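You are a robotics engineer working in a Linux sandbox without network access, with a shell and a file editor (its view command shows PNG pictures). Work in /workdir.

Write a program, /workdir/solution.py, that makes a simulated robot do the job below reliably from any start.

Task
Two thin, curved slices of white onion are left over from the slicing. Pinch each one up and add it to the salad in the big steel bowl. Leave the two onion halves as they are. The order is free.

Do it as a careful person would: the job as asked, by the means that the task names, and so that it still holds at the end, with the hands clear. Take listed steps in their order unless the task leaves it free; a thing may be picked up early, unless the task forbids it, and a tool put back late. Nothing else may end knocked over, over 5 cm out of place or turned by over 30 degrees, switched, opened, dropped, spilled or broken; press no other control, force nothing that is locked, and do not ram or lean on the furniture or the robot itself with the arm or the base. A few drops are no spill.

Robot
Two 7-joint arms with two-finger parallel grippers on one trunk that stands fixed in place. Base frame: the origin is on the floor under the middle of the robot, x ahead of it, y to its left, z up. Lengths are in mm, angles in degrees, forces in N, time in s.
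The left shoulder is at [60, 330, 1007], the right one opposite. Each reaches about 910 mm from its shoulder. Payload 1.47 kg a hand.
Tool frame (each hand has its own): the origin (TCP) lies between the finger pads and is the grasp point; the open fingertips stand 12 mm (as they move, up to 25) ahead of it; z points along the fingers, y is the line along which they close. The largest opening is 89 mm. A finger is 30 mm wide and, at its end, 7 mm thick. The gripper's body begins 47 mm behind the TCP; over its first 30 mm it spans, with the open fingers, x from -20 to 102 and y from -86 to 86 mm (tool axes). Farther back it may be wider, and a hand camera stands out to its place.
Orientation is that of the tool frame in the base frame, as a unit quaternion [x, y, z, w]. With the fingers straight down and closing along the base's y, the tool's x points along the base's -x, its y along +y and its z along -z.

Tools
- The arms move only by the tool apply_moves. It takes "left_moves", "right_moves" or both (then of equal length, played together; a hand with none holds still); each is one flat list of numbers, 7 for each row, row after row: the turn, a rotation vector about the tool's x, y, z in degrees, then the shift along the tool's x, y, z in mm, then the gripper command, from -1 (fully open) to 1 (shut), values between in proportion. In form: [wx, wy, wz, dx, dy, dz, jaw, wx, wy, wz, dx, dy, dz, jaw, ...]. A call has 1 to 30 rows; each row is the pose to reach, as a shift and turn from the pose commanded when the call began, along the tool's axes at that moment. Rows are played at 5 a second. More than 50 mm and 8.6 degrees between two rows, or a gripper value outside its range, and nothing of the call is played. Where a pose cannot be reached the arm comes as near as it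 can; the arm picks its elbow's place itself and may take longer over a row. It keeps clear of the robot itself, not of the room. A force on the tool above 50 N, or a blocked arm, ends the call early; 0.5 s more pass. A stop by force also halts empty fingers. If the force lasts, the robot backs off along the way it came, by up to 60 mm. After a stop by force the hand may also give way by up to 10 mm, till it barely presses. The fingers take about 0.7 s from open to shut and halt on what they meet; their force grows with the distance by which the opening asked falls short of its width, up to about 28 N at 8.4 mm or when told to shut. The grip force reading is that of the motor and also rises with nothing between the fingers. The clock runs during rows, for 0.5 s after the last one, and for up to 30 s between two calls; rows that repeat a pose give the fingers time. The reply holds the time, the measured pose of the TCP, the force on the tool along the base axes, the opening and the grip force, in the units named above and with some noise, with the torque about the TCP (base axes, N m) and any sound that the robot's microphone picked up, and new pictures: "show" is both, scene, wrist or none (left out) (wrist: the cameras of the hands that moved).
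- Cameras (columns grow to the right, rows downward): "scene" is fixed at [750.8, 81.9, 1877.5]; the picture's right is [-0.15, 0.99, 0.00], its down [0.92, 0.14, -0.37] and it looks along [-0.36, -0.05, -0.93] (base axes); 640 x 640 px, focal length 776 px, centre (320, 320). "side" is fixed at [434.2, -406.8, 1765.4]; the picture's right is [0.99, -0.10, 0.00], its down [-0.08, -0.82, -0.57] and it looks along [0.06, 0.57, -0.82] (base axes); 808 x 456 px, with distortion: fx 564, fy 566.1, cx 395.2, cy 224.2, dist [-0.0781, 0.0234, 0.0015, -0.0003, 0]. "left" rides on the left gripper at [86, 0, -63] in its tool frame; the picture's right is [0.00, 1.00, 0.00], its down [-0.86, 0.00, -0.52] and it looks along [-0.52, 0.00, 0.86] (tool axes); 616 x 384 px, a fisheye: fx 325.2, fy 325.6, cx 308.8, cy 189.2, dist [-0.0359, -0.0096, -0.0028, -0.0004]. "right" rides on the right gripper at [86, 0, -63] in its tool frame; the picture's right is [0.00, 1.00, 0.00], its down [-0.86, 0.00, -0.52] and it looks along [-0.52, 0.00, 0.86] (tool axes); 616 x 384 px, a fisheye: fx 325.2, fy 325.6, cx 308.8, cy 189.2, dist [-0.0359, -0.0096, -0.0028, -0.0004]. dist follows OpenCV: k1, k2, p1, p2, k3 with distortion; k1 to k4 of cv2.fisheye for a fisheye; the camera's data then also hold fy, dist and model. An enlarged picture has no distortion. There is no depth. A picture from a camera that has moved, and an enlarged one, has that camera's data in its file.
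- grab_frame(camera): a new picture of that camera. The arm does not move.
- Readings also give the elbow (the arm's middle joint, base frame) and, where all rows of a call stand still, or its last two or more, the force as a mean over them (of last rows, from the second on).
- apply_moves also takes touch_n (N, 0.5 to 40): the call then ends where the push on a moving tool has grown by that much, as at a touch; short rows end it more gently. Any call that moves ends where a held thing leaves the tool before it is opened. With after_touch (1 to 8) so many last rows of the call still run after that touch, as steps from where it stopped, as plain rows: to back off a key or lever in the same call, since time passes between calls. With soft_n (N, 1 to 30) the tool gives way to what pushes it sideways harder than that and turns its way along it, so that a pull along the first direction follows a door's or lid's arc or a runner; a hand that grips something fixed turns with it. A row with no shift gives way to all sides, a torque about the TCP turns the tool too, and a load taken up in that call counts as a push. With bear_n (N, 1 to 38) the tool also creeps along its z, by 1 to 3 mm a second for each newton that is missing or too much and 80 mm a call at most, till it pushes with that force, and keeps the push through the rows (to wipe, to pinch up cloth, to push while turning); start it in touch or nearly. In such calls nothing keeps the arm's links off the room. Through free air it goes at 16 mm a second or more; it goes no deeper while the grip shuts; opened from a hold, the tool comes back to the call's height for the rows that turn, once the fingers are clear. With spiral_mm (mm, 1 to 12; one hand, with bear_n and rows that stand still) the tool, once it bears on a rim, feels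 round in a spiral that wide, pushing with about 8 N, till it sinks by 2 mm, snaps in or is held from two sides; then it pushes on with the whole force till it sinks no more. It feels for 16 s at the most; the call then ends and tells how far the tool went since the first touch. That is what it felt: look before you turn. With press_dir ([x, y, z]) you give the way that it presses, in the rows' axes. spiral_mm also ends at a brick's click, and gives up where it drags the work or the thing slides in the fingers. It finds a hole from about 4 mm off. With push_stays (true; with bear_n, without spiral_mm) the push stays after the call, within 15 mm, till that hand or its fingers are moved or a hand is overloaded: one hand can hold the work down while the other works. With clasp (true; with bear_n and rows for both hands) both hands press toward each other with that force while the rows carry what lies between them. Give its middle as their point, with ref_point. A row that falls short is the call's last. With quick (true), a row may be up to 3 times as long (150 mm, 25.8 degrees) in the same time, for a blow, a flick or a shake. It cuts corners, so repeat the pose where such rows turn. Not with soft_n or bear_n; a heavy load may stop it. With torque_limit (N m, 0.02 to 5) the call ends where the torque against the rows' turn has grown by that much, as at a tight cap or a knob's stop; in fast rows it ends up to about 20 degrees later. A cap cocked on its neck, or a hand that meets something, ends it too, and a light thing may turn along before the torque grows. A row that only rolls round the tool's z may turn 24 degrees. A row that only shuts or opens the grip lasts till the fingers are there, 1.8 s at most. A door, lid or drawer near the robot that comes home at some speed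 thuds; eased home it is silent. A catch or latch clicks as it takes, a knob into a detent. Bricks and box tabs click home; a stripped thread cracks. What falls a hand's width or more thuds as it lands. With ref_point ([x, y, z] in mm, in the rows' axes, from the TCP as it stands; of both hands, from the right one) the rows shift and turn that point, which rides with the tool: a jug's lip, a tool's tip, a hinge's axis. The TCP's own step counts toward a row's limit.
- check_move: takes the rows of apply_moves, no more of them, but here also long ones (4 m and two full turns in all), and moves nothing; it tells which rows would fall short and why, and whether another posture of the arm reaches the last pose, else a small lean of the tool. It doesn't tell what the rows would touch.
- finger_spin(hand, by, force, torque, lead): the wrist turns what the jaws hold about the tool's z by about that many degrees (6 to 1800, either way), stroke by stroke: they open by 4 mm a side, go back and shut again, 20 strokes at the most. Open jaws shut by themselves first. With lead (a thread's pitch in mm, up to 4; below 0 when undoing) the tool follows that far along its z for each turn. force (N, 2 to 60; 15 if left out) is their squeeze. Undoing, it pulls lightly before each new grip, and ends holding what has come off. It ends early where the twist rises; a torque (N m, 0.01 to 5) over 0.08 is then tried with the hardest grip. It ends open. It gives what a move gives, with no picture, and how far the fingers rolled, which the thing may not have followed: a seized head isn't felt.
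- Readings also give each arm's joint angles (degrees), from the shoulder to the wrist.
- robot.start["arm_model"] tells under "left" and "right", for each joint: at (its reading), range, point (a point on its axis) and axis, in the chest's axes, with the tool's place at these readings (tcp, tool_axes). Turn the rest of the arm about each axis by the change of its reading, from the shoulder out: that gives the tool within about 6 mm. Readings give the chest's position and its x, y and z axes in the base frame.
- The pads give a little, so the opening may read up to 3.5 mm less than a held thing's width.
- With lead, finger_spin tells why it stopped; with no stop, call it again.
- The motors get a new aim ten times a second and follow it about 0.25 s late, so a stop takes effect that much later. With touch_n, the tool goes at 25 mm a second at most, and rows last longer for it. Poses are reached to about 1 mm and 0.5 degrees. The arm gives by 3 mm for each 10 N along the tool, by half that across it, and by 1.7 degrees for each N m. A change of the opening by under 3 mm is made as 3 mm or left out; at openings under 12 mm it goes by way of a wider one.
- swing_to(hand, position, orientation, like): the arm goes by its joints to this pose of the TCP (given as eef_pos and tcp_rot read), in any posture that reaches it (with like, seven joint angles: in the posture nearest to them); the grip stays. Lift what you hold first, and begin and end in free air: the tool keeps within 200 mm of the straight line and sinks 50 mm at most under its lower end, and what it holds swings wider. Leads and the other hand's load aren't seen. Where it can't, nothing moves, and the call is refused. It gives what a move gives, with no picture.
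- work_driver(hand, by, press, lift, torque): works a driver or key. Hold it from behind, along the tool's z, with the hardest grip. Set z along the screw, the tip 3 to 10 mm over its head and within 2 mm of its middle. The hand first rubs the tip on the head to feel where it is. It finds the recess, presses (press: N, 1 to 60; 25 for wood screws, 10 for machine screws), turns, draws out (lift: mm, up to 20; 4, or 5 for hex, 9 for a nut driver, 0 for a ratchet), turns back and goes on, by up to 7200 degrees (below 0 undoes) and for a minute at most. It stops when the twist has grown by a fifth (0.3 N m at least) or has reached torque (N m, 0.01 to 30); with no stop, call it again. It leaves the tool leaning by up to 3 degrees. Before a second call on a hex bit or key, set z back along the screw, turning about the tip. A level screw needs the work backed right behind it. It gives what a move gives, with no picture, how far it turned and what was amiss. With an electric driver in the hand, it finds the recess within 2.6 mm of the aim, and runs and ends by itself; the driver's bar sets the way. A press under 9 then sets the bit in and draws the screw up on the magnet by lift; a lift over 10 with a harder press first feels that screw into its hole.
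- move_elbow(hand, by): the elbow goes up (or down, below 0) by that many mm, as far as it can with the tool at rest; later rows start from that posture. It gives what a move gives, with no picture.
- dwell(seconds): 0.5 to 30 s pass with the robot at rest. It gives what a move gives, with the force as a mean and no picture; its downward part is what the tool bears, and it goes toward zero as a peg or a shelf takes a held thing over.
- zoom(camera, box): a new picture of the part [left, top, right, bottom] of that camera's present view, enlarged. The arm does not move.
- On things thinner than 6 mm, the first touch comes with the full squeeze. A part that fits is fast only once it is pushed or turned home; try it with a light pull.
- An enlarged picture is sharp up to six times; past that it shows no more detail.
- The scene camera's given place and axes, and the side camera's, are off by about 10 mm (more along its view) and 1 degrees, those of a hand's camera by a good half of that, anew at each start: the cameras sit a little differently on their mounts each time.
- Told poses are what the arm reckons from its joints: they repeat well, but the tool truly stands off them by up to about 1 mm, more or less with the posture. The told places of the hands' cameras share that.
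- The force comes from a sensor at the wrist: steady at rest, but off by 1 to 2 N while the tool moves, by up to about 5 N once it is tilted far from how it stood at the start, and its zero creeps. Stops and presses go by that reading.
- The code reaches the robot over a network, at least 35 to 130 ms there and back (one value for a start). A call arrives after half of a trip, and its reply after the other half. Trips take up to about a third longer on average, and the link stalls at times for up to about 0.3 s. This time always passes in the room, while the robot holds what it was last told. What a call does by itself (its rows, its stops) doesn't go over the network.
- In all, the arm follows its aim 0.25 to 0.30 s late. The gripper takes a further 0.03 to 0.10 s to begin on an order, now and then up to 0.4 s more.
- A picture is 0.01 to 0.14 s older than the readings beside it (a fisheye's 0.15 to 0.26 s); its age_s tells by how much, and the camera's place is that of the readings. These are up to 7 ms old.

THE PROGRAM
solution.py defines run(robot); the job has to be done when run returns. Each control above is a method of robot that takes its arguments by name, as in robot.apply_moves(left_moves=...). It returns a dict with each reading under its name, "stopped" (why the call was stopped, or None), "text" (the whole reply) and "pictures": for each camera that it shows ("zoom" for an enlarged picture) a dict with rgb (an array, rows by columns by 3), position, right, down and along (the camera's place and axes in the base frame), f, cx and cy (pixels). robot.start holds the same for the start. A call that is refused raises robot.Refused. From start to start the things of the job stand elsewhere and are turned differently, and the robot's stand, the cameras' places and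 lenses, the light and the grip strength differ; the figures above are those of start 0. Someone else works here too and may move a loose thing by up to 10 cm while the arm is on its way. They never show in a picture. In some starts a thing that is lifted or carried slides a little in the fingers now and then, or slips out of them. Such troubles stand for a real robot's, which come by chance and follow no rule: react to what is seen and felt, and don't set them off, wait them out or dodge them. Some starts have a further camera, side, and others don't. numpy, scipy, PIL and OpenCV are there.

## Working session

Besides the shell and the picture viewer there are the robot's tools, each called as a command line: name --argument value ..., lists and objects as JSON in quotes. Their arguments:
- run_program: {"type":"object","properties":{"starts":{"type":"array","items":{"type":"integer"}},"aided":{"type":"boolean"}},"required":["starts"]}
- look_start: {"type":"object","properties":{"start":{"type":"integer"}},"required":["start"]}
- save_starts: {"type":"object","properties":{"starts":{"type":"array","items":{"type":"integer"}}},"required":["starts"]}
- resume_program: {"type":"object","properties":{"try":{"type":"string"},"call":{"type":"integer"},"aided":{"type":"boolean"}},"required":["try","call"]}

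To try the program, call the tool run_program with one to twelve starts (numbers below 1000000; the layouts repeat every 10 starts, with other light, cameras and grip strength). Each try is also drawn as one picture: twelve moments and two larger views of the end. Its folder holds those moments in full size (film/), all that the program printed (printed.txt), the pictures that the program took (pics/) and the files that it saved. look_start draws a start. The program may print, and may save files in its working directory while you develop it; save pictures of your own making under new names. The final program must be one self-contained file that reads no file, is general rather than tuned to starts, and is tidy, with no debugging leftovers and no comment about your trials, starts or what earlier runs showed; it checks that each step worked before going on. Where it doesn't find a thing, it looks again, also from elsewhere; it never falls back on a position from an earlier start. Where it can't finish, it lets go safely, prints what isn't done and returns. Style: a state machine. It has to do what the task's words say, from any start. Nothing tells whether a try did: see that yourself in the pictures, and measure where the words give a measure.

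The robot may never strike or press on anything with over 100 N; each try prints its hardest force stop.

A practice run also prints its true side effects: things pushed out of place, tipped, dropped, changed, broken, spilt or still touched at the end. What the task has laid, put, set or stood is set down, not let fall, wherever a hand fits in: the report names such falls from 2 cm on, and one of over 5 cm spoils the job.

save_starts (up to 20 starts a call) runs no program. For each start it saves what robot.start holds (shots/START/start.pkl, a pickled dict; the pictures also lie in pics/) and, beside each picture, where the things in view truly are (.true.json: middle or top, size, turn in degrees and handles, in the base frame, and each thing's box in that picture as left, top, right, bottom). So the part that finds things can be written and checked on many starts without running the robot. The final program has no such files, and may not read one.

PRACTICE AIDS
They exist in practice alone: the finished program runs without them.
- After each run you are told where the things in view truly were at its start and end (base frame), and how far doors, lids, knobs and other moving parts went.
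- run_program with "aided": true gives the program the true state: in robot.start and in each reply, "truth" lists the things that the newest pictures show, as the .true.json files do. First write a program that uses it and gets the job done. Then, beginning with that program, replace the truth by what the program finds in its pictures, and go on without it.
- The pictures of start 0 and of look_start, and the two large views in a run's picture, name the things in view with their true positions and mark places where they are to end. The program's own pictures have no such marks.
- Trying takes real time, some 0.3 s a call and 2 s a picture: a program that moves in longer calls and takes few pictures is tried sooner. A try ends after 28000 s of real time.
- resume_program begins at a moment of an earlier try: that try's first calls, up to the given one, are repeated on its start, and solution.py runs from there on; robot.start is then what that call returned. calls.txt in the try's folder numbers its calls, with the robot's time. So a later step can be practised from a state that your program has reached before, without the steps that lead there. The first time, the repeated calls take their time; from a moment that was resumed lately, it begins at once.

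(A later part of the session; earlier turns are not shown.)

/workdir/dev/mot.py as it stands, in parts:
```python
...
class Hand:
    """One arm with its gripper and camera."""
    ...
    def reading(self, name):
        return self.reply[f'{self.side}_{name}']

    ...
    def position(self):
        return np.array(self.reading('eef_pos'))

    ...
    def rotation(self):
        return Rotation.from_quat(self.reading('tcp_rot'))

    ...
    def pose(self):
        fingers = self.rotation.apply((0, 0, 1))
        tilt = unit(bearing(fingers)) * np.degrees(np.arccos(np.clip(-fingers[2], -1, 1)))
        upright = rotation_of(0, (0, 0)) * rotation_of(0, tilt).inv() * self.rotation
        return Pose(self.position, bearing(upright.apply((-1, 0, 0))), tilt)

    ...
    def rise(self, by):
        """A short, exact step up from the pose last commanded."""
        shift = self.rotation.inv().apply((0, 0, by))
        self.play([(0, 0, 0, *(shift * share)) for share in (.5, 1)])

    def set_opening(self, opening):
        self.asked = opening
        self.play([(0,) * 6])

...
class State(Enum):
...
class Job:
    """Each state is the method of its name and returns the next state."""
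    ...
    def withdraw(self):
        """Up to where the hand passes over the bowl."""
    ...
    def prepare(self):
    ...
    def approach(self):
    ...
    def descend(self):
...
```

```bash
cd /workdir; ls; ls dev runs; wc -l dev/vis.py dev/mot.py dev/dbg.py; cat dev/vis.py
```

```text
dev
pics
runs
shots
solution.py
start0
v
dev:
base.py
cam.py
data.py
dbg.py
e1.py
e2.py
e3.py
e4.py
e5.py
e6.py
e7.py
e8.py
e9.py
items.py
ld.py
mont.py
mot.py
sol.py
t1.py
t2.py
t3.py
t4.py
t5.py
vis.py
vv.py
vw.py

runs:
002_start0
003_start0
004_start1
004_start3
005_start1
005_start3
005_start4
006_start4
007_start0
007_start1
007_start2
007_start3
007_start4
007_start5
008_start10
008_start11
008_start12
008_start14
008_start15
008_start3
008_start6
008_start7
008_start8
008_start9
009_start0
009_start4
009_start6
010_start4
011_start4
012_start14
012_start20
012_start21
012_start22
012_start23
012_start25
012_start27
012_start4
013_start1
013_start20
013_start21
013_start23
  272 dev/vis.py
  433 dev/mot.py
   41 dev/dbg.py
  746 total
from collections import namedtuple
from enum import Enum, auto
from functools import cached_property
from itertools import product

import cv2
import numpy as np
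from scipy.ndimage import binary_fill_holes, maximum_filter
from scipy.spatial.transform import Rotation

# Lengths are in mm, angles in degrees, forces in N.
SLICE_COUNT = 2
SLICE_HEIGHT = 4.0
ARC_RADIUS, ARC_HALF_ANGLE = 42.0, 47.0     # a slice's middle line
BOWL_RADIUS, BOWL_HEIGHT = 139.0, 98.0
SALAD_RADIUS, SALAD_HEIGHT = 85.0, 42.0
FULL_OPENING = 89.0
WORK_AREA = (600.0, 0.0), 420.0             # middle and half side of the square searched

Slice = namedtuple('Slice', 'middle heading')   # heading: the way that it bulges


# ---------------------------------------------------------------- geometry

def unit(angle):
    a = np.radians(angle)
    return np.stack([np.cos(a), np.sin(a)], -1)


def bearing(vector):
    return np.degrees(np.arctan2(vector[1], vector[0]))


def wrapped(angle):
    return (angle + 180) % 360 - 180


def distance(a, b):
    return np.linalg.norm(np.subtract(a, b), axis=-1)


def at_height(xy, z):
    xy = np.asarray(xy, float)
    return np.concatenate([xy, np.full(xy.shape[:-1] + (1,), float(z))], -1)


def lattice(*axes):
    return np.stack(np.meshgrid(*axes, indexing='ij'), -1)


def square(middle, half, cell):
    span = np.arange(-half, half + cell, cell)
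    return lattice(span, span) + middle


def disc(diameter):
    return cv2.getStructuringElement(cv2.MORPH_ELLIPSE, (int(diameter) | 1,) * 2)


def climb(score, start, reach, rounds):
    """Maximise score, which rates many trial rows at once, on ever finer grids."""
    best, reach = np.array(start, float), np.array(reach, float)
    steps = lattice(*[np.linspace(-1, 1, 9)] * len(best)).reshape(-1, len(best))
    for _ in range(rounds):
        trials = best + steps * reach
        best, reach = trials[np.argmax(score(trials))], reach / 3
    return best


def tip_length(opening):
    """How far the fingertips stand ahead of the TCP."""
    return float(np.interp(opening, [12, 30, 40, 60, 89], [24.6, 24.1, 23.5, 20.3, 11.7]))


# ---------------------------------------------------------------- seeing

class View:
    """A picture that is read at points of the base frame."""

    def __init__(self, picture, offset=(0, 0, 0)):
        self.picture = picture
        self.rgb = np.asarray(picture['rgb'], np.float32)
        self.axes = np.array([picture['right'], picture['down'], picture['along']])
        self.origin = picture['position'] + np.dot(offset, self.axes)

    def pixels(self, points):
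        p = self.picture
        x, y, z = np.moveaxis((points - self.origin) @ self.axes.T, -1, 0)
        r = np.maximum(np.hypot(x, y), 1e-9)
        angle = np.arctan2(r, z)
        if p.get('model') == 'fisheye':
            radius = angle * np.polyval([*p['dist'][::-1], 1], angle ** 2)
        else:
            k1, k2 = p.get('dist', (0, 0))[:2]
            radius = np.tan(angle) * np.polyval([k2, k1, 1], np.tan(angle) ** 2)
        scale = np.where(angle < 1, radius / r, np.nan)
        return p['cx'] + p['f'] * x * scale, p['cy'] + p.get('fy', p['f']) * y * scale

    def sample(self, image, points):
        """The image's values at a 2-D array of points; NaN outside of the picture."""
        u, v = (np.nan_to_num(c, nan=-9).astype(np.float32) for c in self.pixels(points))
        return cv2.remap(image, u, v, cv2.INTER_LINEAR, borderValue=(np.nan,) * 3)

    @cached_property
    def smooth(self):
        return cv2.GaussianBlur(self.rgb, None, .7)

    @cached_property
    def brightness(self):
        """Log of green, in which onion outshines mat and counter; NaN at the black fingers."""
        peak = self.smooth.max(-1)
        black = (peak < .42 * np.percentile(peak, 75)).astype(np.uint8)
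        black = cv2.dilate(cv2.morphologyEx(black, cv2.MORPH_OPEN, disc(5)), disc(5))
        return np.where(black, np.nan, np.log(self.smooth[..., 1] + 60)).astype(np.float32)

    @cached_property
    def red(self):
        r, g, b = np.moveaxis(self.smooth, -1, 0)
        return (r > 1.65 * np.maximum(g, b)) & (r > 70)

    @cached_property
    def green(self):
        r, g, b = np.moveaxis(self.smooth, -1, 0)
        return (g > 1.03 * r) & (g > 1.5 * b + 8)


def finger_outline(opening):
    """Points on the fingers' edges that the hand camera sees, and the outward directions there."""
    half, tip = opening / 2, tip_length(opening)
    edge = [((15, half + 7, tip - d), (0, 1, 0)) for d in np.linspace(2, 18, 8)]
    edge += [((15, half + d, tip), (0, 0, 1)) for d in np.linspace(2.5, 6, 8)]
    edge += [((d, half, tip - 1), (0, -.7, .7)) for d in np.linspace(-13, 13, 8)]
    edge += [((-15, half, tip - d), (-.7, -.7, 0)) for d in np.linspace(3, 18, 8)]
    edge = np.concatenate([edge, np.multiply(edge, (1, -1, 1))])
    return edge[:, 0], edge[:, 1]


def camera_offset(pictures, position, rotation, opening):
    """The shift of the hand camera, in its own axes, that puts the fingers where its pictures show them."""
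    view = View(pictures[-1])
    light = np.log(np.max([View(p).rgb[..., 0] for p in pictures], 0) + 30)
    points, normals = finger_outline(opening)
    points, normals = position + rotation.apply(points), rotation.apply(normals)

    def contrast(offsets, image, gap):
        moved = points - (offsets @ view.axes)[:, None]
        step = view.sample(image, moved + gap * normals) - view.sample(image, moved - gap * normals)
        return np.nan_to_num(step).mean(1)

    coarse, fine = (cv2.GaussianBlur(light, None, blur) for blur in (3, 1))
    offset = climb(lambda o: contrast(o, coarse, 2), (0, 0, 0), (10, 10, 10), 2)
    return climb(lambda o: contrast(o, fine, .7), offset, (2, 2, 2), 3)


def half_width(along):
    """Half of a slice's width; along runs from -1 at one tip to 1 at the other."""
    return np.maximum(4.15 - 2.7 * along ** 2, 1.2)


def arc_points(arcs, along, outward, z):
    """Points on or beside slices, each given as its arc's centre and its heading."""
    arcs = np.atleast_2d(arcs)[:, None]
    ray = unit(arcs[..., 2] + along * ARC_HALF_ANGLE)
    return at_height(arcs[..., :2] + ray * (ARC_RADIUS + outward)[:, None], z)


def slice_kernel(heading, cell):
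    xy = square((0, 0), 42, cell)
    x, y = xy @ unit(heading) + ARC_RADIUS, xy @ unit(heading + 90)
    along = bearing((x, y)) / ARC_HALF_ANGLE
    off = np.maximum(abs(np.hypot(x, y) - ARC_RADIUS) - half_width(along), (abs(along) - 1) * 34)
    inside, around = off < 0, (off > 1.5) & (off < 6)
    return (inside / inside.sum() - around / around.sum()).astype(np.float32)


def crescents(view, middle, half, z, least, cell=1.5):
    """Thin bright crescents in a square of the plane z, as (match, arc), the best first."""
    xy = square(middle, half, cell)
    top = view.sample(view.brightness, at_height(xy, z))
    near = disc(15 / cell)
    ground = cv2.morphologyEx(np.nan_to_num(top, nan=9), cv2.MORPH_OPEN, near)
    ridge = np.nan_to_num(top - ground).clip(0)
    ridge /= np.maximum(cv2.dilate(ridge, near), .08)
    headings = np.arange(0, 360, 12)
    match = np.array([cv2.filter2D(ridge, -1, slice_kernel(h, cell), borderType=cv2.BORDER_CONSTANT)
                      for h in headings])
    best, heading = match.max(0), headings[match.argmax(0)]
    peaks = (best == maximum_filter(best, int(18 / cell))) & (best > least)
    arcs = np.c_[xy[peaks] - ARC_RADIUS * unit(heading[peaks]), heading[peaks]]
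    return sorted(zip(best[peaks], arcs), key=lambda found: -found[0])


def fit_arc(view, arc, z):
    """Move a slice's outline to where the picture steps from bright to dark."""
    along, side = np.tile(np.linspace(-.9, .9, 19), 2), np.repeat([-1, 1], 19)
    ends = np.outer([-1, 1], np.linspace(.8, .98, 4)).ravel()
    inner = np.r_[along, ends], np.r_[side * (half_width(along) - 1), 0 * ends]
    outer = np.r_[along, ends + .25 * np.sign(ends)], np.r_[side * (half_width(along) + 1.3), 0 * ends]

    def contrast(arcs):
        step = (view.sample(view.brightness, arc_points(arcs, *inner, z))
                - view.sample(view.brightness, arc_points(arcs, *outer, z)))
        return np.nan_to_num(step / np.sqrt(abs(step) + .03)).mean(1)

    return climb(contrast, arc, (6, 6, 16), 3)


def find_slices(view, middle, half, table, least):
    """The slices lying in a square of the table, the clearest first."""
    z = table + SLICE_HEIGHT
    arcs = [fit_arc(view, arc, z) for _, arc in crescents(view, middle, half, z, least)[:6]]
    return [Slice(arc[:2] + ARC_RADIUS * unit(arc[2]), arc[2]) for arc in arcs]


def find_salad(view, table, cell=3.0):
    """The middle of the round patch of red and green food, or None."""
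    xy = square(*WORK_AREA, cell)
    plane = at_height(xy, table + SALAD_HEIGHT)
    red, green = (view.sample(mask.astype(np.float32), plane) > .5 for mask in (view.red, view.green))
    food = cv2.morphologyEx((red | green).astype(np.uint8), cv2.MORPH_CLOSE, disc(15 / cell))
    food = cv2.morphologyEx(binary_fill_holes(food).astype(np.uint8), cv2.MORPH_OPEN, disc(21 / cell))
    count, labels = cv2.connectedComponents(food)
    for patch in (labels == k for k in range(1, count)):
        share = patch.sum() * cell ** 2 / (np.pi * SALAD_RADIUS ** 2)
        if .55 < share < 1.4 and green[patch].mean() > .05 and red[patch].mean() > .2:
            return np.array(cv2.minEnclosingCircle(xy[patch].astype(np.float32))[0])
    return None


def find_bowl(view, table):
    """The middle of the bowl's rim around the salad, or None."""
    salad = find_salad(view, table)
    if salad is None:
        return None
    rays = unit(np.arange(0, 360, 3))

    def edge(middles):
        inner, outer = (view.sample(view.brightness, at_height(middles[:, None] + rays * r, table + BOWL_HEIGHT))
                        for r in (BOWL_RADIUS - 2.5, BOWL_RADIUS + 2.5))
        return np.nan_to_num(inner - outer).clip(-.05, .25).mean(1)

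    trials = square(salad, 30, 2).reshape(-1, 2)
    return trials[np.argmax(edge(trials))]


def table_height(views):
    """The height at which two views agree best on the red mat, or None."""
    xy = square(*WORK_AREA, 2)
    mats = []
    for view in views:
        labels = cv2.connectedComponents(cv2.morphologyEx(view.red.astype(np.uint8), cv2.MORPH_OPEN, disc(5)))[1]
        mat = labels == np.argmax(np.bincount(labels.ravel(), view.red.ravel() * (labels.ravel() > 0)))
        mats.append(cv2.GaussianBlur(mat.astype(np.float32), None, 1) + 0 * view.brightness)

    def overlap(heights):
        pairs = ([view.sample(mat, at_height(xy, z)) for view, mat in zip(views, mats)] for z, in heights)
        return [np.nansum(np.minimum(a, b)) / (np.nansum(np.maximum(a, b)) + 1) for a, b in pairs]

    height = climb(overlap, [views[0].origin[2] - 330], [160], 5)
    return height[0] if overlap([height])[0] > .8 else None


def salad_heights(views, xy, table):
    """The height of the salad at a grid of points, from two views."""
    heights = np.arange(table + 12, table + 85, 1.5, dtype=np.float32)
    images = [np.log(view.smooth + 30) for view in views]
    images = [image - cv2.GaussianBlur(image, None, 12) for image in images]
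    misfits = []
    for z in heights:
        a, b = (view.sample(image, at_height(xy, z)) for view, image in zip(views, images))
        misfits.append(cv2.GaussianBlur(np.nan_to_num(abs(a - b).sum(-1), nan=1), None, 2.5))
    return cv2.medianBlur(heights[np.argmin(misfits, 0)], 5)
```

```bash
cd /workdir; cat dev/mot.py; cat dev/dbg.py; cat dev/e9.py
```

```text
# ---------------------------------------------------------------- moving

# yaw: the way that the hand camera faces; tilt: the way that the fingers lean, as long as the lean's angle
Pose = namedtuple('Pose', 'position yaw tilt')

WRIST_BACK, WRIST_INWARD, WRIST_REACH = 247.0, 76.0, 641.0   # the wrist's place from the TCP, and from the shoulder
TWIST_LIMIT = 25.0              # the last joint ends where the camera faces this near to straight outward
DESCENT_OPENING, HOLD_OPENING, RELEASE_OPENING = 30.0, 11.0, 22.0
HOLD_FORCE = .7
TRAVEL_HEIGHT = BOWL_HEIGHT + 40                            # of the fingertips over the table
BOWL_MARGIN = 12.0

# Boxes in the tool frame that hold the half-shut hand: fingers, links, body, camera and its counterpart.
HAND_BOXES = [((-15, 15), (-25, 25), (0, 24)), ((-17, 17), (-45, 45), (-30, 0)), ((-25, 25), (-70, 70), (-150, -30)),
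              ((25, 102), (-17, 17), (-90, -47)), ((-70, -25), (-25, 25), (-125, -75))]
HAND_POINTS = np.concatenate([lattice(*[np.linspace(*span, 4) for span in box]).reshape(-1, 3) for box in HAND_BOXES])


class Slipped(Exception):
    """The slice has left the fingers."""


class Blocked(Exception):
    """The hand did not get where it was sent."""


def rotation_of(yaw, tilt):
    lean = Rotation.from_rotvec([tilt[1], -tilt[0], 0], degrees=True)
    return lean * Rotation.from_euler('yz', [180, yaw], degrees=True)


def lowest_tip(rotation, opening):
    """How far the fingers' lowest corner stands under the TCP."""
    corners = lattice([-15, 15], [-opening / 2 - 7, opening / 2 + 7], [tip_length(opening)]).reshape(-1, 3)
    return -rotation.apply(corners)[:, 2].min()


def raised(pose, by):
    return pose._replace(position=pose.position + (0, 0, by))


def between(a, b, share):
    return Pose(*(np.add(u, np.subtract(v, u) * share) for u, v in zip(a, b)))


class Hand:
    """One arm with its gripper and camera."""

    def __init__(self, robot, side):
        self.robot, self.side, self.reply = robot, side, robot.start
        self.shoulder = np.add(robot.start['chest position'], robot.start['arm_model'][side]['point'][1])
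        self.outward = np.sign(self.shoulder[1])
        self.asked = FULL_OPENING
        self.open_pictures = [robot.start['pictures'][side]]
        self.camera_offset = np.zeros(3)

    def reading(self, name):
        return self.reply[f'{self.side}_{name}']

    @property
    def position(self):
        return np.array(self.reading('eef_pos'))

    @property
    def rotation(self):
        return Rotation.from_quat(self.reading('tcp_rot'))

    @property
    def pose(self):
        fingers = self.rotation.apply((0, 0, 1))
        tilt = unit(bearing(fingers)) * np.degrees(np.arccos(np.clip(-fingers[2], -1, 1)))
        upright = rotation_of(0, (0, 0)) * rotation_of(0, tilt).inv() * self.rotation
        return Pose(self.position, bearing(upright.apply((-1, 0, 0))), tilt)

    @property
    def tip_height(self):
        return self.position[2] - lowest_tip(self.rotation, self.reading('width'))

    def azimuth(self, point):
        return bearing(np.subtract(point[:2], self.shoulder[:2]))

    def twist(self, pose):
        """The yaw counted from straight outward, which the last joint cannot turn through."""
        return (pose.yaw - self.azimuth(pose.position)) % 360

    def reaches(self, pose):
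        wrist = pose.position - rotation_of(pose.yaw, pose.tilt).apply((0, 0, WRIST_BACK))
        wrist[:2] -= WRIST_INWARD * unit(self.azimuth(wrist))
        return distance(wrist, self.shoulder) < WRIST_REACH and TWIST_LIMIT <= self.twist(pose) <= 360 - TWIST_LIMIT

    def pointing(self, target, yaw, away=0.0):
        """The most upright pose in reach whose fingertips point at a target from that much higher up."""
        for lean in range(0, 36):
            tilt = lean * unit(self.azimuth(target))
            fingers = rotation_of(yaw, tilt).apply((0, 0, 1))
            pose = Pose(target + fingers * (away / fingers[2] - tip_length(HOLD_OPENING)), yaw, tilt)
            if self.reaches(pose):
                return pose
        return None

    def play(self, rows, **options):
        """Play rows of turn and shift; tells whether a touch ended them."""
        jaw = 1 - 2 * self.asked / FULL_OPENING
        moves = [float(value) for row in rows for value in (*row, jaw)]
        self.reply = self.robot.apply_moves(**{f'{self.side}_moves': moves}, **options)
        stopped = self.reply['stopped']
        if stopped and 'held thing' in stopped:
            raise Slipped(stopped)
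        if stopped and 'as much as was asked' not in stopped:
            raise Blocked(stopped)
        return bool(stopped)

    def move(self, goal, step=40.0, **options):
        """Go straight to a pose; tells whether a touch ended the move."""
        for _ in range(8):
            start, back = self.pose, self.rotation.inv()
            turn = (wrapped(self.azimuth(goal.position) - self.azimuth(start.position))
                    + self.twist(goal) - self.twist(start))
            count = 1 + int(max(distance(goal.position, start.position) / step,
                                np.hypot(turn, distance(goal.tilt, start.tilt)) / 7))
            way = [between(start, goal._replace(yaw=start.yaw + turn), (k + 1) / count) for k in range(count)]
            rows = [(*(back * rotation_of(p.yaw, p.tilt)).as_rotvec(degrees=True),
                     *back.apply(p.position - start.position)) for p in way[:17]]
            if self.play(rows + rows[-1:], **options):
                return True
            if count <= 17:
                break
        if distance(self.position, goal.position) > 10:
            raise Blocked(f'the {self.side} hand fell short')
        return False

    def rise(self, by):
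        """A short, exact step up from the pose last commanded."""
        shift = self.rotation.inv().apply((0, 0, by))
        self.play([(0, 0, 0, *(shift * share)) for share in (.5, 1)])

    def set_opening(self, opening):
        self.asked = opening
        self.play([(0,) * 6])

    def photograph(self):
        """A new picture. The first ones that show the open fingers serve to place the camera."""
        picture = self.robot.grab_frame(camera=self.side)['pictures'][self.side]
        if self.reading('width') > FULL_OPENING - 2 and len(self.open_pictures) < 4:
            self.open_pictures.append(picture)
            self.camera_offset = camera_offset(self.open_pictures, self.position, self.rotation, self.reading('width'))
        return picture

    def look(self):
        picture = self.photograph()
        return View(picture, self.camera_offset)


# ---------------------------------------------------------------- planning

Grasp = namedtuple('Grasp', 'hand above down opening')


def bowl_clearance(pose, bowl, table):
    points = pose.position + rotation_of(pose.yaw, pose.tilt).apply(HAND_POINTS)
    beside = distance(points[:, :2], bowl) - BOWL_RADIUS
    return np.maximum(beside, points[:, 2] - table - BOWL_HEIGHT).min()


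def pinch_pose(onion, yaw, tilt, opening, table):
    """The pose in which the fingertips touch the table on both sides of a slice's middle."""
    rotation = rotation_of(yaw, tilt)
    slope = rotation.apply((1, 0, 0))[2]
    bite = min(30, SLICE_HEIGHT / 2 / max(abs(slope), 1e-6))    # so much of a slanted pad meets the slice
    pad = rotation.apply((-np.sign(slope) * (15 - bite / 2), 0, tip_length(opening)))
    middle = onion.middle - bite / 30 * unit(onion.heading)
    return Pose(at_height(middle - pad[:2], table + lowest_tip(rotation, opening)), yaw, tilt)


def plan_grasp(hands, onion, bowl, table):
    """The squarest and most upright pinch that is in reach and clear of the bowl, or None."""
    options = lattice([0, -8, 8, -16, 16, -24, 24], np.arange(-16, 17, 2), [0, -1.5, 1.5, -3, 3]).reshape(-1, 3)
    costs = abs(options) @ (.4, 1, 3)
    best, best_cost = None, np.inf
    for cost, (skew, pitch, roll) in sorted(zip(costs, map(tuple, options))):
        if cost >= best_cost:
            break
        opening = DESCENT_OPENING + .5 * abs(skew)
        for hand, yaw in product(hands, onion.heading + skew + np.array([-90, 90])):
            down = pinch_pose(onion, yaw, pitch * unit(yaw) + roll * unit(yaw + 90), opening, table)
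            above = hand.reaches(raised(down, 5)) and hand.pointing(at_height(onion.middle, table), yaw, TRAVEL_HEIGHT)
            if not above:
                continue
            clearance = min(bowl_clearance(between(raised(down, 15), above, share), bowl, table)
                            for share in np.linspace(-.1, 1, 10))
            total = (cost + max(0, 40 - clearance) / 4 + abs(hand.twist(down) - hand.twist(hand.pose)) / 200
                     + distance(hand.shoulder[:2], onion.middle) / 500)
            if clearance > BOWL_MARGIN and total < best_cost:
                best, best_cost = Grasp(hand, above, down, opening), total
    return best


# ---------------------------------------------------------------- the job

SURE, LIKELY, HALF_HIDDEN = .68, .6, .4     # least match of a crescent
LOOKOUT_HEIGHT = 1130.0
LOOKOUTS = [('right', (560, -170)), ('right', (560, -50)), ('right', (380, -200)), ('left', (560, 100)), ('left', (380, 200))]
MOST_STEPS = 150


class State(Enum):
    PREPARE = auto()
    SEARCH = auto()
    APPROACH = auto()
    DESCEND = auto()
    PINCH = auto()
    LIFT = auto()
    CARRY = auto()
    LAY = auto()
    CHECK = auto()
    RECOVER = auto()
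    FINISH = auto()


class Job:
    """Each state is the method of its name and returns the next state."""

    def __init__(self, robot):
        self.robot = robot
        self.hands = {side: Hand(robot, side) for side in ('left', 'right')}
        self.hand = self.hands['right']     # the one at work; the other is parked
        self.table = self.bowl = self.scene_error = None
        self.waiting = []                   # slices seen and not yet tried
        self.onion = self.grasp = None
        self.laid = []

    def run(self):
        state = State.PREPARE
        for _ in range(MOST_STEPS):
            if state is State.FINISH:
                break
            try:
                state = getattr(self, state.name.lower())()
            except (Slipped, Blocked, self.robot.Refused) as trouble:
                print(f'{state.name}: {trouble}')
                state = State.RECOVER
        self.finish()

    # ---- helpers

    def park(self, hand):
        position = hand.shoulder + (220, 90 * hand.outward, 220)
        hand.move(Pose(position, hand.azimuth(position) + 50 * hand.outward, (0, 0)))

    def use(self, hand):
        if hand is not self.hand:
            self.park(self.hand)
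            self.hand = hand

    def photograph_from(self, side, xy):
        self.use(self.hands[side])
        self.hand.move(Pose(at_height(xy, LOOKOUT_HEIGHT), 15 * self.hand.outward, (0, 0)))
        return self.hand.photograph()

    def withdraw(self):
        """Up to where the hand passes over the bowl."""
        hand = self.hand
        if hand.tip_height < self.table + TRAVEL_HEIGHT - 20:
            hand.rise(15)
            pose = hand.pose
            tips = at_height((pose.position + hand.rotation.apply((0, 0, 24)))[:2], self.table)
            hand.move(hand.pointing(tips, pose.yaw, TRAVEL_HEIGHT))

    def update_bowl(self, view):
        """Find the bowl in a hand's view, else with the scene camera; tells whether it was seen."""
        bowl = find_bowl(view, self.table)
        if bowl is None:
            bowl = find_bowl(View(self.robot.grab_frame(camera='scene')['pictures']['scene']), self.table)
            if bowl is None:
                return False
            bowl = bowl - self.scene_error
            if distance(bowl, self.bowl) < 25:
                return True
        self.bowl = bowl
        return True

    def slices_in(self, view, middle, half, least):
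        found = find_slices(view, middle, half, self.table, least)
        return [onion for onion in found if distance(onion.middle, self.bowl) > BOWL_RADIUS - 30]

    # ---- states

    def prepare(self):
        self.park(self.hands['left'])
        pictures = [self.photograph_from(*lookout) for lookout in LOOKOUTS[:2]]
        views = [View(picture, self.hand.camera_offset) for picture in pictures]
        self.table = table_height(views)
        start = self.robot.start['pictures']
        self.bowl = find_bowl(View(start['right'], self.hand.camera_offset), self.table)
        self.scene_error = find_bowl(View(start['scene']), self.table) - self.bowl
        for view in views:
            for onion in self.slices_in(view, *WORK_AREA, SURE):
                if all(distance(onion.middle, other.middle) > 25 for other in self.waiting):
                    self.waiting.append(onion)
        return State.SEARCH

    def search(self):
        for lookout in LOOKOUTS:
            if self.waiting:
                break
            picture = self.photograph_from(*lookout)
            self.waiting = self.slices_in(View(picture, self.hand.camera_offset), *WORK_AREA, SURE)
        if not self.waiting:
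            return State.FINISH
        self.onion = self.waiting.pop(0)
        return State.APPROACH

    def approach(self):
        for _ in range(4):
            grasp = plan_grasp(self.hands.values(), self.onion, self.bowl, self.table)
            if grasp is None:
                return State.SEARCH
            self.use(grasp.hand)
            self.hand.asked = FULL_OPENING
            self.hand.move(grasp.above)
            view = self.hand.look()
            self.update_bowl(view)
            found = self.slices_in(view, self.onion.middle, 160, SURE)
            if not found:
                return State.SEARCH
            self.onion = min(found, key=lambda onion: distance(onion.middle, self.onion.middle))
            self.grasp = plan_grasp([self.hand], self.onion, self.bowl, self.table)
            if (self.grasp and distance(self.grasp.above.position, grasp.above.position) < 25
                    and abs(wrapped(self.grasp.above.yaw - grasp.above.yaw)) < 25):
                return State.DESCEND
        return State.SEARCH

    def descend(self):
        hand, (_, _, down, opening) = self.hand, self.grasp
        hand.asked = opening
        if hand.move(raised(down, 15), step=20, touch_n=5):
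            return State.RECOVER
        for _ in range(3):
            if not hand.move(raised(down, -12), step=3, touch_n=2.5) or abs(hand.tip_height - self.table) > 10:
                break
            table, touched = hand.tip_height, hand.position
            hand.rise(1 + lowest_tip(hand.rotation, HOLD_OPENING) - lowest_tip(hand.rotation, opening))
            found = find_slices(hand.look(), self.onion.middle, 50, table, HALF_HIDDEN)
            if not found:
                break
            down = pinch_pose(found[0], down.yaw, down.tilt, opening, table)
            error = (down.position - touched)[:2]
            if abs(error @ unit(down.yaw)) < 5 and abs(error @ unit(down.yaw + 90)) < 3:
                self.table = table
                return State.PINCH
            if np.linalg.norm(error) > 20:
                break
            hand.rise(7)
            hand.move(raised(down, 8))
        return State.RECOVER

    def pinch(self):
        """Close by a millimetre more each time till the pads just hold; a hard grip would crush the slice."""
        hand = self.hand
        for opening in range(13, 6, -1):
            hand.set_opening(17)
            hand.set_opening(opening)
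            if hand.reading('grip_force') > HOLD_FORCE:
                return State.LIFT
        hand.set_opening(DESCENT_OPENING)
        return State.RECOVER

    def lift(self):
        self.hand.rise(15)
        self.hand.move(self.grasp.above, step=25)
        return State.CARRY

    def carry(self):
        hand = self.hand
        for _ in range(3):
            bowl = self.bowl
            yaw = hand.azimuth(bowl) + np.clip(hand.twist(hand.pose), 90, 270)
            self.posts = [hand.pointing(at_height(bowl + 25 * unit(yaw) + aside * unit(yaw + 90), self.table + SALAD_HEIGHT),
                                        yaw, TRAVEL_HEIGHT - SALAD_HEIGHT + 10) for aside in (-25, 25)]
            self.posts.sort(key=lambda post: distance(post.position, hand.position))
            self.views = []
            for post in self.posts:
                hand.move(post, step=30)
                self.views.append(hand.look())
            if self.update_bowl(self.views[-1]) and distance(self.bowl, bowl) < 20:
                return State.LAY
        return State.FINISH

    def lay(self):
        hand, yaw = self.hand, self.posts[-1].yaw
        xy = square(self.bowl, 70, 1.5)
        heights = salad_heights(self.views, xy, self.table)

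        def under(spot):
            return heights[(abs((xy - spot) @ unit(yaw)) < 32) & (abs((xy - spot) @ unit(yaw + 90)) < 14)]

        def cost(spot):
            crowding = sum(max(0, 30 - distance(spot, other)) for other in self.laid)
            return np.percentile(under(spot), 97) - np.median(under(spot)) + crowding + distance(spot, self.bowl) / 8

        spot = min((self.bowl + a * unit(yaw) + b * unit(yaw + 90)
                    for a, b in product(range(-5, 16, 5), range(-30, 31, 5))), key=cost)
        low = hand.pointing(at_height(spot, np.percentile(under(spot), 97) + 4), yaw)
        if not hand.move(raised(low, 20), step=15, touch_n=4):
            hand.move(low, step=3, touch_n=1.5)
        hand.set_opening(RELEASE_OPENING)
        self.laid.append(spot)
        return State.CHECK

    def check(self):
        self.hand.rise(25)
        self.hand.look()
        for post in self.posts:
            self.hand.move(post)
            self.hand.look()
        return State.FINISH if len(self.laid) == SLICE_COUNT else State.SEARCH

    def recover(self):
        self.withdraw()
        self.hand.set_opening(FULL_OPENING)
        self.waiting = []
        return State.SEARCH

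    def finish(self):
        self.withdraw()
        self.park(self.hand)
        print(f'{len(self.laid)} of {SLICE_COUNT} slices laid')


def run(robot):
    Job(robot).run()


_LOG = []
def _wrap():
    np.set_printoptions(precision=1, suppress=True)
    play, photo = Hand.play, Hand.photograph
    def p2(self, rows, **o):
        try: return play(self, rows, **o)
        finally:
            r = self.reading
            _LOG.append(f"  t{self.reply['time_s']} {self.side[0]} n{len(rows)} {r('eef_pos')} F{r('force')} ask{self.asked:.0f} w{r('width')} g{r('grip_force')} j7 {r('joint angles')[6]} {(self.reply['stopped'] or '')[:30]}")
            if self.asked < 14: _G.append((self.asked, r('width'), r('grip_force')))
    def ph(self):
        p = photo(self); _V.append(dict(pic=p, off=self.camera_offset.copy(), p=self.position, q=self.rotation.as_quat(), w=self.reading('width'), side=self.side, state=_S[0], table=_S[1].table, bowl=_S[1].bowl, t=self.reply['time_s']))
        return p
    Hand.play, Hand.photograph = p2, ph
    for st in State:
        name = st.name.lower()
        def mk(f, name):
            def g(self):
                _S[:] = [name, self]; _LOG.append(name.upper()); del _G[:]
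                out = f(self)
                msg = None
                if name == 'prepare': msg = f'table {self.table:.1f} bowl {self.bowl} off {self.hand.camera_offset} seen {[(o.middle, int(o.heading)) for o in self.waiting]}'.replace('array', '')
                if name == 'approach' and self.grasp:
                    d = self.grasp.down; msg = f'{self.hand.side} {self.onion.middle} h{self.onion.heading:.0f} tw{self.hand.twist(d):.0f} pitch {np.dot(d.tilt, unit(d.yaw)):.0f} roll {np.dot(d.tilt, unit(d.yaw + 90)):.1f} w{self.grasp.opening:.0f} cl{bowl_clearance(d, self.bowl, self.table):.0f}'
                if name == 'descend': msg = f'table {self.table:.1f}'
                if name == 'pinch': msg = f'{_G[-2:]}'
                if name == 'lay': msg = f'bowl {self.bowl} at {self.hand.position} tips {self.hand.tip_height:.0f} gmax {max([g[2] for g in _G] + [0])} touch {"the force" in "".join(_LOG[-3:])}'
                if name not in ('prepare', 'approach', 'descend', 'pinch', 'lay', 'search', 'lift', 'carry', 'check', 'finish') or (out and out.name in ('RECOVER', 'FINISH') and name != 'check'): msg = msg or ''
                if msg is not None: print(name, msg, '->', out and out.name[:4])
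                return out
            return g
        setattr(Job, name, mk(getattr(Job, name), name))
_V, _S, _G = [], [None, None], []
_wrap()
def run(robot):
    import pickle
    try: Job(robot).run()
    finally:
        open('log.txt', 'w').write('\n'.join(_LOG)); pickle.dump(_V, open('views.pkl', 'wb'))

def run(robot):
    J = Job(robot); J.prepare(); H = J.hand
    play = Hand.play; Z = []
    def p2(self, rows, **o):
        try: t = play(self, rows, **o)
        except Slipped: Z.append('slip'); return False
        if t: Z.append(self.position[2])
        return t
    Hand.play = p2
    for k, onion in enumerate(list(J.waiting)):
        J.onion = onion
        if J.approach() is State.DESCEND and J.descend() is State.PINCH:
            H = J.hand; z0 = Z[-1]
            out = ['z0 %.1f h0 %.1f tilt %s' % (z0, H.position[2] - z0, H.pose.tilt.round(1))]
            H.rise(z0 + 2.0 - H.position[2])
            for i in range(7):
                H.set_opening(17); H.set_opening(10); a = H.reading('grip_force'); H.play([(0,) * 6] * 4)
                out.append(f"h{H.position[2] - z0:.1f}:{H.reading('width')}/{a},{H.reading('grip_force')},F{H.reading('force')[2]}")
                if Z[-1] == 'slip' or max(a, H.reading('grip_force')) > 11: out.append('KICK'); break
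                H.set_opening(17); H.rise(-.3)
            print(*out)
            H.set_opening(30)
        J.withdraw()
```

```bash
cd /workdir; cat dev/e8.py; cat > dev/e10.py <<'EOF'

def run(robot):
    J = Job(robot); J.prepare(); H = J.hand
    play = Hand.play; Z = []; L = []
    def p2(self, rows, **o):
        try: t = play(self, rows, **o)
        except Slipped: Z.append('slip'); return False
        if t: Z.append(self.position[2])
        return t
    Hand.play = p2
    for k, onion in enumerate(list(J.waiting)):
        J.onion = onion
        if J.approach() is State.DESCEND and J.descend() is State.PINCH:
            H = J.hand; z0 = Z[-1]
            L.append('z0 %.1f h0 %.1f tilt %s' % (z0, H.position[2] - z0, H.pose.tilt.round(1)))
            H.set_opening(17)
            H.rise(z0 + 1.0 - H.position[2])
            s0 = 0
            for s in [0, 3, 6, 9, 12, 0, -3, -6, -9, -12, 0]:
                H.set_opening(22)
                d = H.rotation.apply((1, 0, 0)); d[2] = 0
                H.play([(0, 0, 0, *H.rotation.inv().apply(d * (s - s0)))] * 2); s0 = s
                out = [f's{s:3d} h{H.position[2] - z0:.1f} F{H.reading("force")[2]}']
                for ask in (13, 12, 11):
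                    H.set_opening(17); H.set_opening(ask); g, w = [], []
                    for i in range(4):
                        if i: H.play([(0,) * 6])
                        g.append(H.reading('grip_force')); w.append(H.reading('width'))
                    out.append(f'{ask}: w{np.mean(w):.2f} g{g}')
                    if np.mean(g) > .3: break
                L.append(' '.join(out))
                if max(g) > 9: break
            H.set_opening(30)
        J.withdraw()
    open('log.txt', 'w').write('\n'.join(L))
EOF
cat dev/vis.py dev/mot.py dev/e10.py > solution.py
```

```text
def run(robot):
    r = robot.start
    def go(dz, w, n=1):
        nonlocal r
        r = robot.apply_moves(right_moves=[0, 0, 0, 0, 0, -dz, 1 - 2 * w / 89] * n)
        return f"{w}:{r['right_width']}/{r['right_grip_force']}@{r['right_eef_pos'][2]}"
    print(go(1.3, 30, 2), go(0, 17), go(0, 11), go(0, 11), go(6, 11), go(0, 11))
    print(*[go(0, 8) for k in range(6)])
    print(r['text'][-400:])
    go(-5, 8); go(0, 30); go(30, 30)
    robot.grab_frame(camera='right')
```

run_program --starts '[0,4,1]'

```text
start 0: the program ran to its end; ended at 389 s after 384 calls; force stops 0; side effects: none; picture: runs/014_start0/film.png
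truly, at the start (base frame, mm): slice of onion middle [686.0, -123.0, 883.0], turned 59.0 degrees; big steel salad bowl middle [490.0, 170.0, 929.0], turned -90.0 degrees; slice of onion middle [686.0, -30.0, 883.0], turned -32.0 degrees; slice of tomato middle [415.0, 174.0, 921.0], turned -80.0 degrees; slice of tomato middle [424.0, 175.0, 916.0], turned -90.0 degrees; strip of chilli middle [415.0, 124.0, 918.0], turned -78.0 degrees; slice of tomato middle [437.0, 92.0, 926.0], turned -90.0 degrees; pinch of chopped herbs middle [413.0, 160.0, 917.0], turned -88.0 degrees; slice of tomato middle [459.0, 197.0, 919.0], turned -89.0 degrees; slice of tomato middle [445.0, 169.0, 910.0], turned -90.0 degrees; slice of tomato middle [443.0, 118.0, 914.0], turned -92.0 degrees; pinch of chopped herbs middle [423.0, 206.0, 915.0], turned -91.0 degrees; slice of tomato middle [465.0, 129.0, 917.0], turned -91.0 degrees; slice of tomato middle [456.0, 207.0, 911.0], turned -89.0 degrees; pinch of chopped herbs middle [434.0, 126.0, 903.0], turned -90.0 degrees; strip of chilli middle [477.0, 219.0, 916.0], turned -74.0 degrees
truly, at the end (base frame, mm): slice of onion middle [686.0, -123.0, 883.0], turned 57.0 degrees; big steel salad bowl middle [490.0, 170.0, 929.0], turned -90.0 degrees; slice of onion middle [687.0, -31.0, 883.0], turned -32.0 degrees; half onion middle [776.0, -24.0, 895.0], turned -90.0 degrees; half onion middle [784.0, -115.0, 895.0], turned -90.0 degrees; red cutting mat middle [780.0, -14.0, 881.0], turned -92.0 degrees; flake of onion skin middle [630.0, 73.0, 881.0], turned -90.0 degrees; scrap of coriander leaf middle [713.0, 102.0, 883.0], turned -90.0 degrees; scrap of coriander leaf middle [758.0, 104.0, 884.0], turned -90.0 degrees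; pale blue saucer middle [705.0, -220.0, 891.0], turned -90.0 degrees; scrap of coriander leaf middle [775.0, 101.0, 883.0], turned -90.0 degrees; sliver of onion middle [720.0, -215.0, 885.0], turned -90.0 degrees; crumb of minced pork middle [502.0, 88.0, 914.0], turned -87.0 degrees; strip of chilli middle [499.0, 91.0, 909.0], turned -73.0 degrees; pinch of chopped herbs middle [532.0, 112.0, 903.0], turned -90.0 degrees; pinch of chopped herbs middle [553.0, 138.0, 903.0], turned -90.0 degrees
truly, parts that move: top drawer slides from 0 (shut) to 475 (open) mm: 0 at the start, 0 to 0 on the way, 0 at the end

start 4: the program ran to its end; ended at 199 s after 199 calls; force stops 0; side effects: none; picture: runs/014_start4/film.png
truly, at the start (base frame, mm): slice of onion middle [619.0, -209.0, 883.0], turned -110.0 degrees; big steel salad bowl middle [440.0, 70.0, 929.0], turned -90.0 degrees; slice of onion middle [623.0, -74.0, 883.0], turned 112.0 degrees; slice of tomato middle [365.0, 74.0, 921.0], turned -80.0 degrees; slice of tomato middle [409.0, 97.0, 919.0], turned -89.0 degrees; slice of tomato middle [374.0, 75.0, 916.0], turned -90.0 degrees; slice of tomato middle [441.0, 86.0, 918.0], turned -89.0 degrees; strip of chilli middle [427.0, 119.0, 916.0], turned -74.0 degrees; slice of tomato middle [395.0, 69.0, 910.0], turned -90.0 degrees; slice of tomato middle [415.0, 29.0, 917.0], turned -91.0 degrees; slice of tomato middle [387.0, -8.0, 926.0], turned -90.0 degrees; slice of tomato middle [430.0, 134.0, 919.0], turned -88.0 degrees; strip of chilli middle [365.0, 24.0, 918.0], turned -78.0 degrees; slice of tomato middle [406.0, 107.0, 911.0], turned -89.0 degrees; strip of chilli middle [436.0, 108.0, 914.0], turned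 -92.0 degrees; pinch of chopped herbs middle [363.0, 60.0, 917.0], turned -88.0 degrees
truly, at the end (base frame, mm): slice of onion middle [619.0, -210.0, 883.0], turned -109.0 degrees; big steel salad bowl middle [440.0, 70.0, 929.0], turned -90.0 degrees; slice of onion middle [623.0, -74.0, 883.0], turned 112.0 degrees; scrap of coriander leaf middle [628.0, -31.0, 883.0], turned -90.0 degrees; flake of onion skin middle [580.0, -27.0, 881.0], turned -90.0 degrees; bit of coriander stalk middle [679.0, -10.0, 882.0], turned -90.0 degrees; scrap of coriander leaf middle [663.0, 2.0, 883.0], turned -90.0 degrees; half onion middle [726.0, -124.0, 895.0], turned -90.0 degrees; scrap of coriander leaf middle [703.0, -10.0, 883.0], turned -90.0 degrees; red cutting mat middle [730.0, -114.0, 881.0], turned -92.0 degrees; scrap of coriander leaf middle [708.0, 4.0, 884.0], turned -90.0 degrees; scrap of coriander leaf middle [725.0, 1.0, 883.0], turned -90.0 degrees; scrap of coriander leaf middle [705.0, 20.0, 883.0], turned -90.0 degrees; bit of spring onion middle [704.0, 39.0, 882.0], turned -90.0 degrees; half onion middle [734.0, -215.0, 895.0], turned -90.0 degrees; pinch of chopped herbs middle [503.0, 38.0, 903.0], turned -90.0 degrees

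start 1: the program ran to its end; ended at 375 s after 393 calls; force stops 0; side effects: onion slice broken; picture: runs/014_start1/film.png
truly, at the start (base frame, mm): slice of onion middle [690.0, -100.0, 883.0], turned -90.0 degrees; big steel salad bowl middle [467.0, 176.0, 929.0], turned 8.0 degrees; slice of onion middle [690.0, -20.0, 883.0], turned -90.0 degrees; slice of tomato middle [405.0, 157.0, 919.0], turned 10.0 degrees; strip of chilli middle [395.0, 197.0, 917.0], turned 13.0 degrees; strip of chilli middle [410.0, 189.0, 919.0], turned 17.0 degrees; slice of tomato middle [396.0, 163.0, 915.0], turned 10.0 degrees; strip of chilli middle [399.0, 203.0, 916.0], turned 16.0 degrees; strip of chilli middle [420.0, 156.0, 916.0], turned 24.0 degrees; strip of chilli middle [418.0, 198.0, 917.0], turned 1.0 degrees; strip of chilli middle [436.0, 193.0, 917.0], turned 9.0 degrees; strip of chilli middle [430.0, 166.0, 914.0], turned 6.0 degrees; slice of tomato middle [405.0, 195.0, 911.0], turned 5.0 degrees; slice of tomato middle [444.0, 142.0, 919.0], turned 9.0 degrees; strip of chilli middle [445.0, 192.0, 917.0], turned 19.0 degrees; slice of tomato middle [423.0, 165.0, 910.0], turned 8.0 degrees
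truly, at the end (base frame, mm): slice of onion middle [689.0, -100.0, 883.0], turned -89.0 degrees; big steel salad bowl middle [467.0, 176.0, 929.0], turned 8.0 degrees; slice of onion middle [690.0, -19.0, 883.0], turned -89.0 degrees; half onion middle [784.0, -115.0, 895.0], turned -90.0 degrees; half onion middle [776.0, -24.0, 895.0], turned -90.0 degrees; pale blue saucer middle [705.0, -220.0, 891.0], turned -90.0 degrees; red cutting mat middle [780.0, -14.0, 881.0], turned -92.0 degrees; scrap of coriander leaf middle [778.0, 20.0, 882.0], turned -90.0 degrees; scrap of coriander leaf middle [679.0, 69.0, 883.0], turned -90.0 degrees; flake of onion skin middle [630.0, 73.0, 881.0], turned -90.0 degrees; scrap of coriander leaf middle [787.0, 39.0, 883.0], turned -90.0 degrees; strip of chilli middle [833.0, -218.0, 896.0], turned -88.0 degrees; bit of coriander stalk middle [730.0, 90.0, 882.0], turned -90.0 degrees; strip of chilli middle [840.0, -221.0, 895.0], turned -89.0 degrees; scrap of coriander leaf middle [714.0, 102.0, 883.0], turned -90.0 degrees; lilac dish of chilli strips middle [834.0, -228.0, 890.0], turned -90.0 degrees
truly, parts that move: top drawer slides from 0 (shut) to 475 (open) mm: 0 at the start, 0 to 0 on the way, 0 at the end
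```

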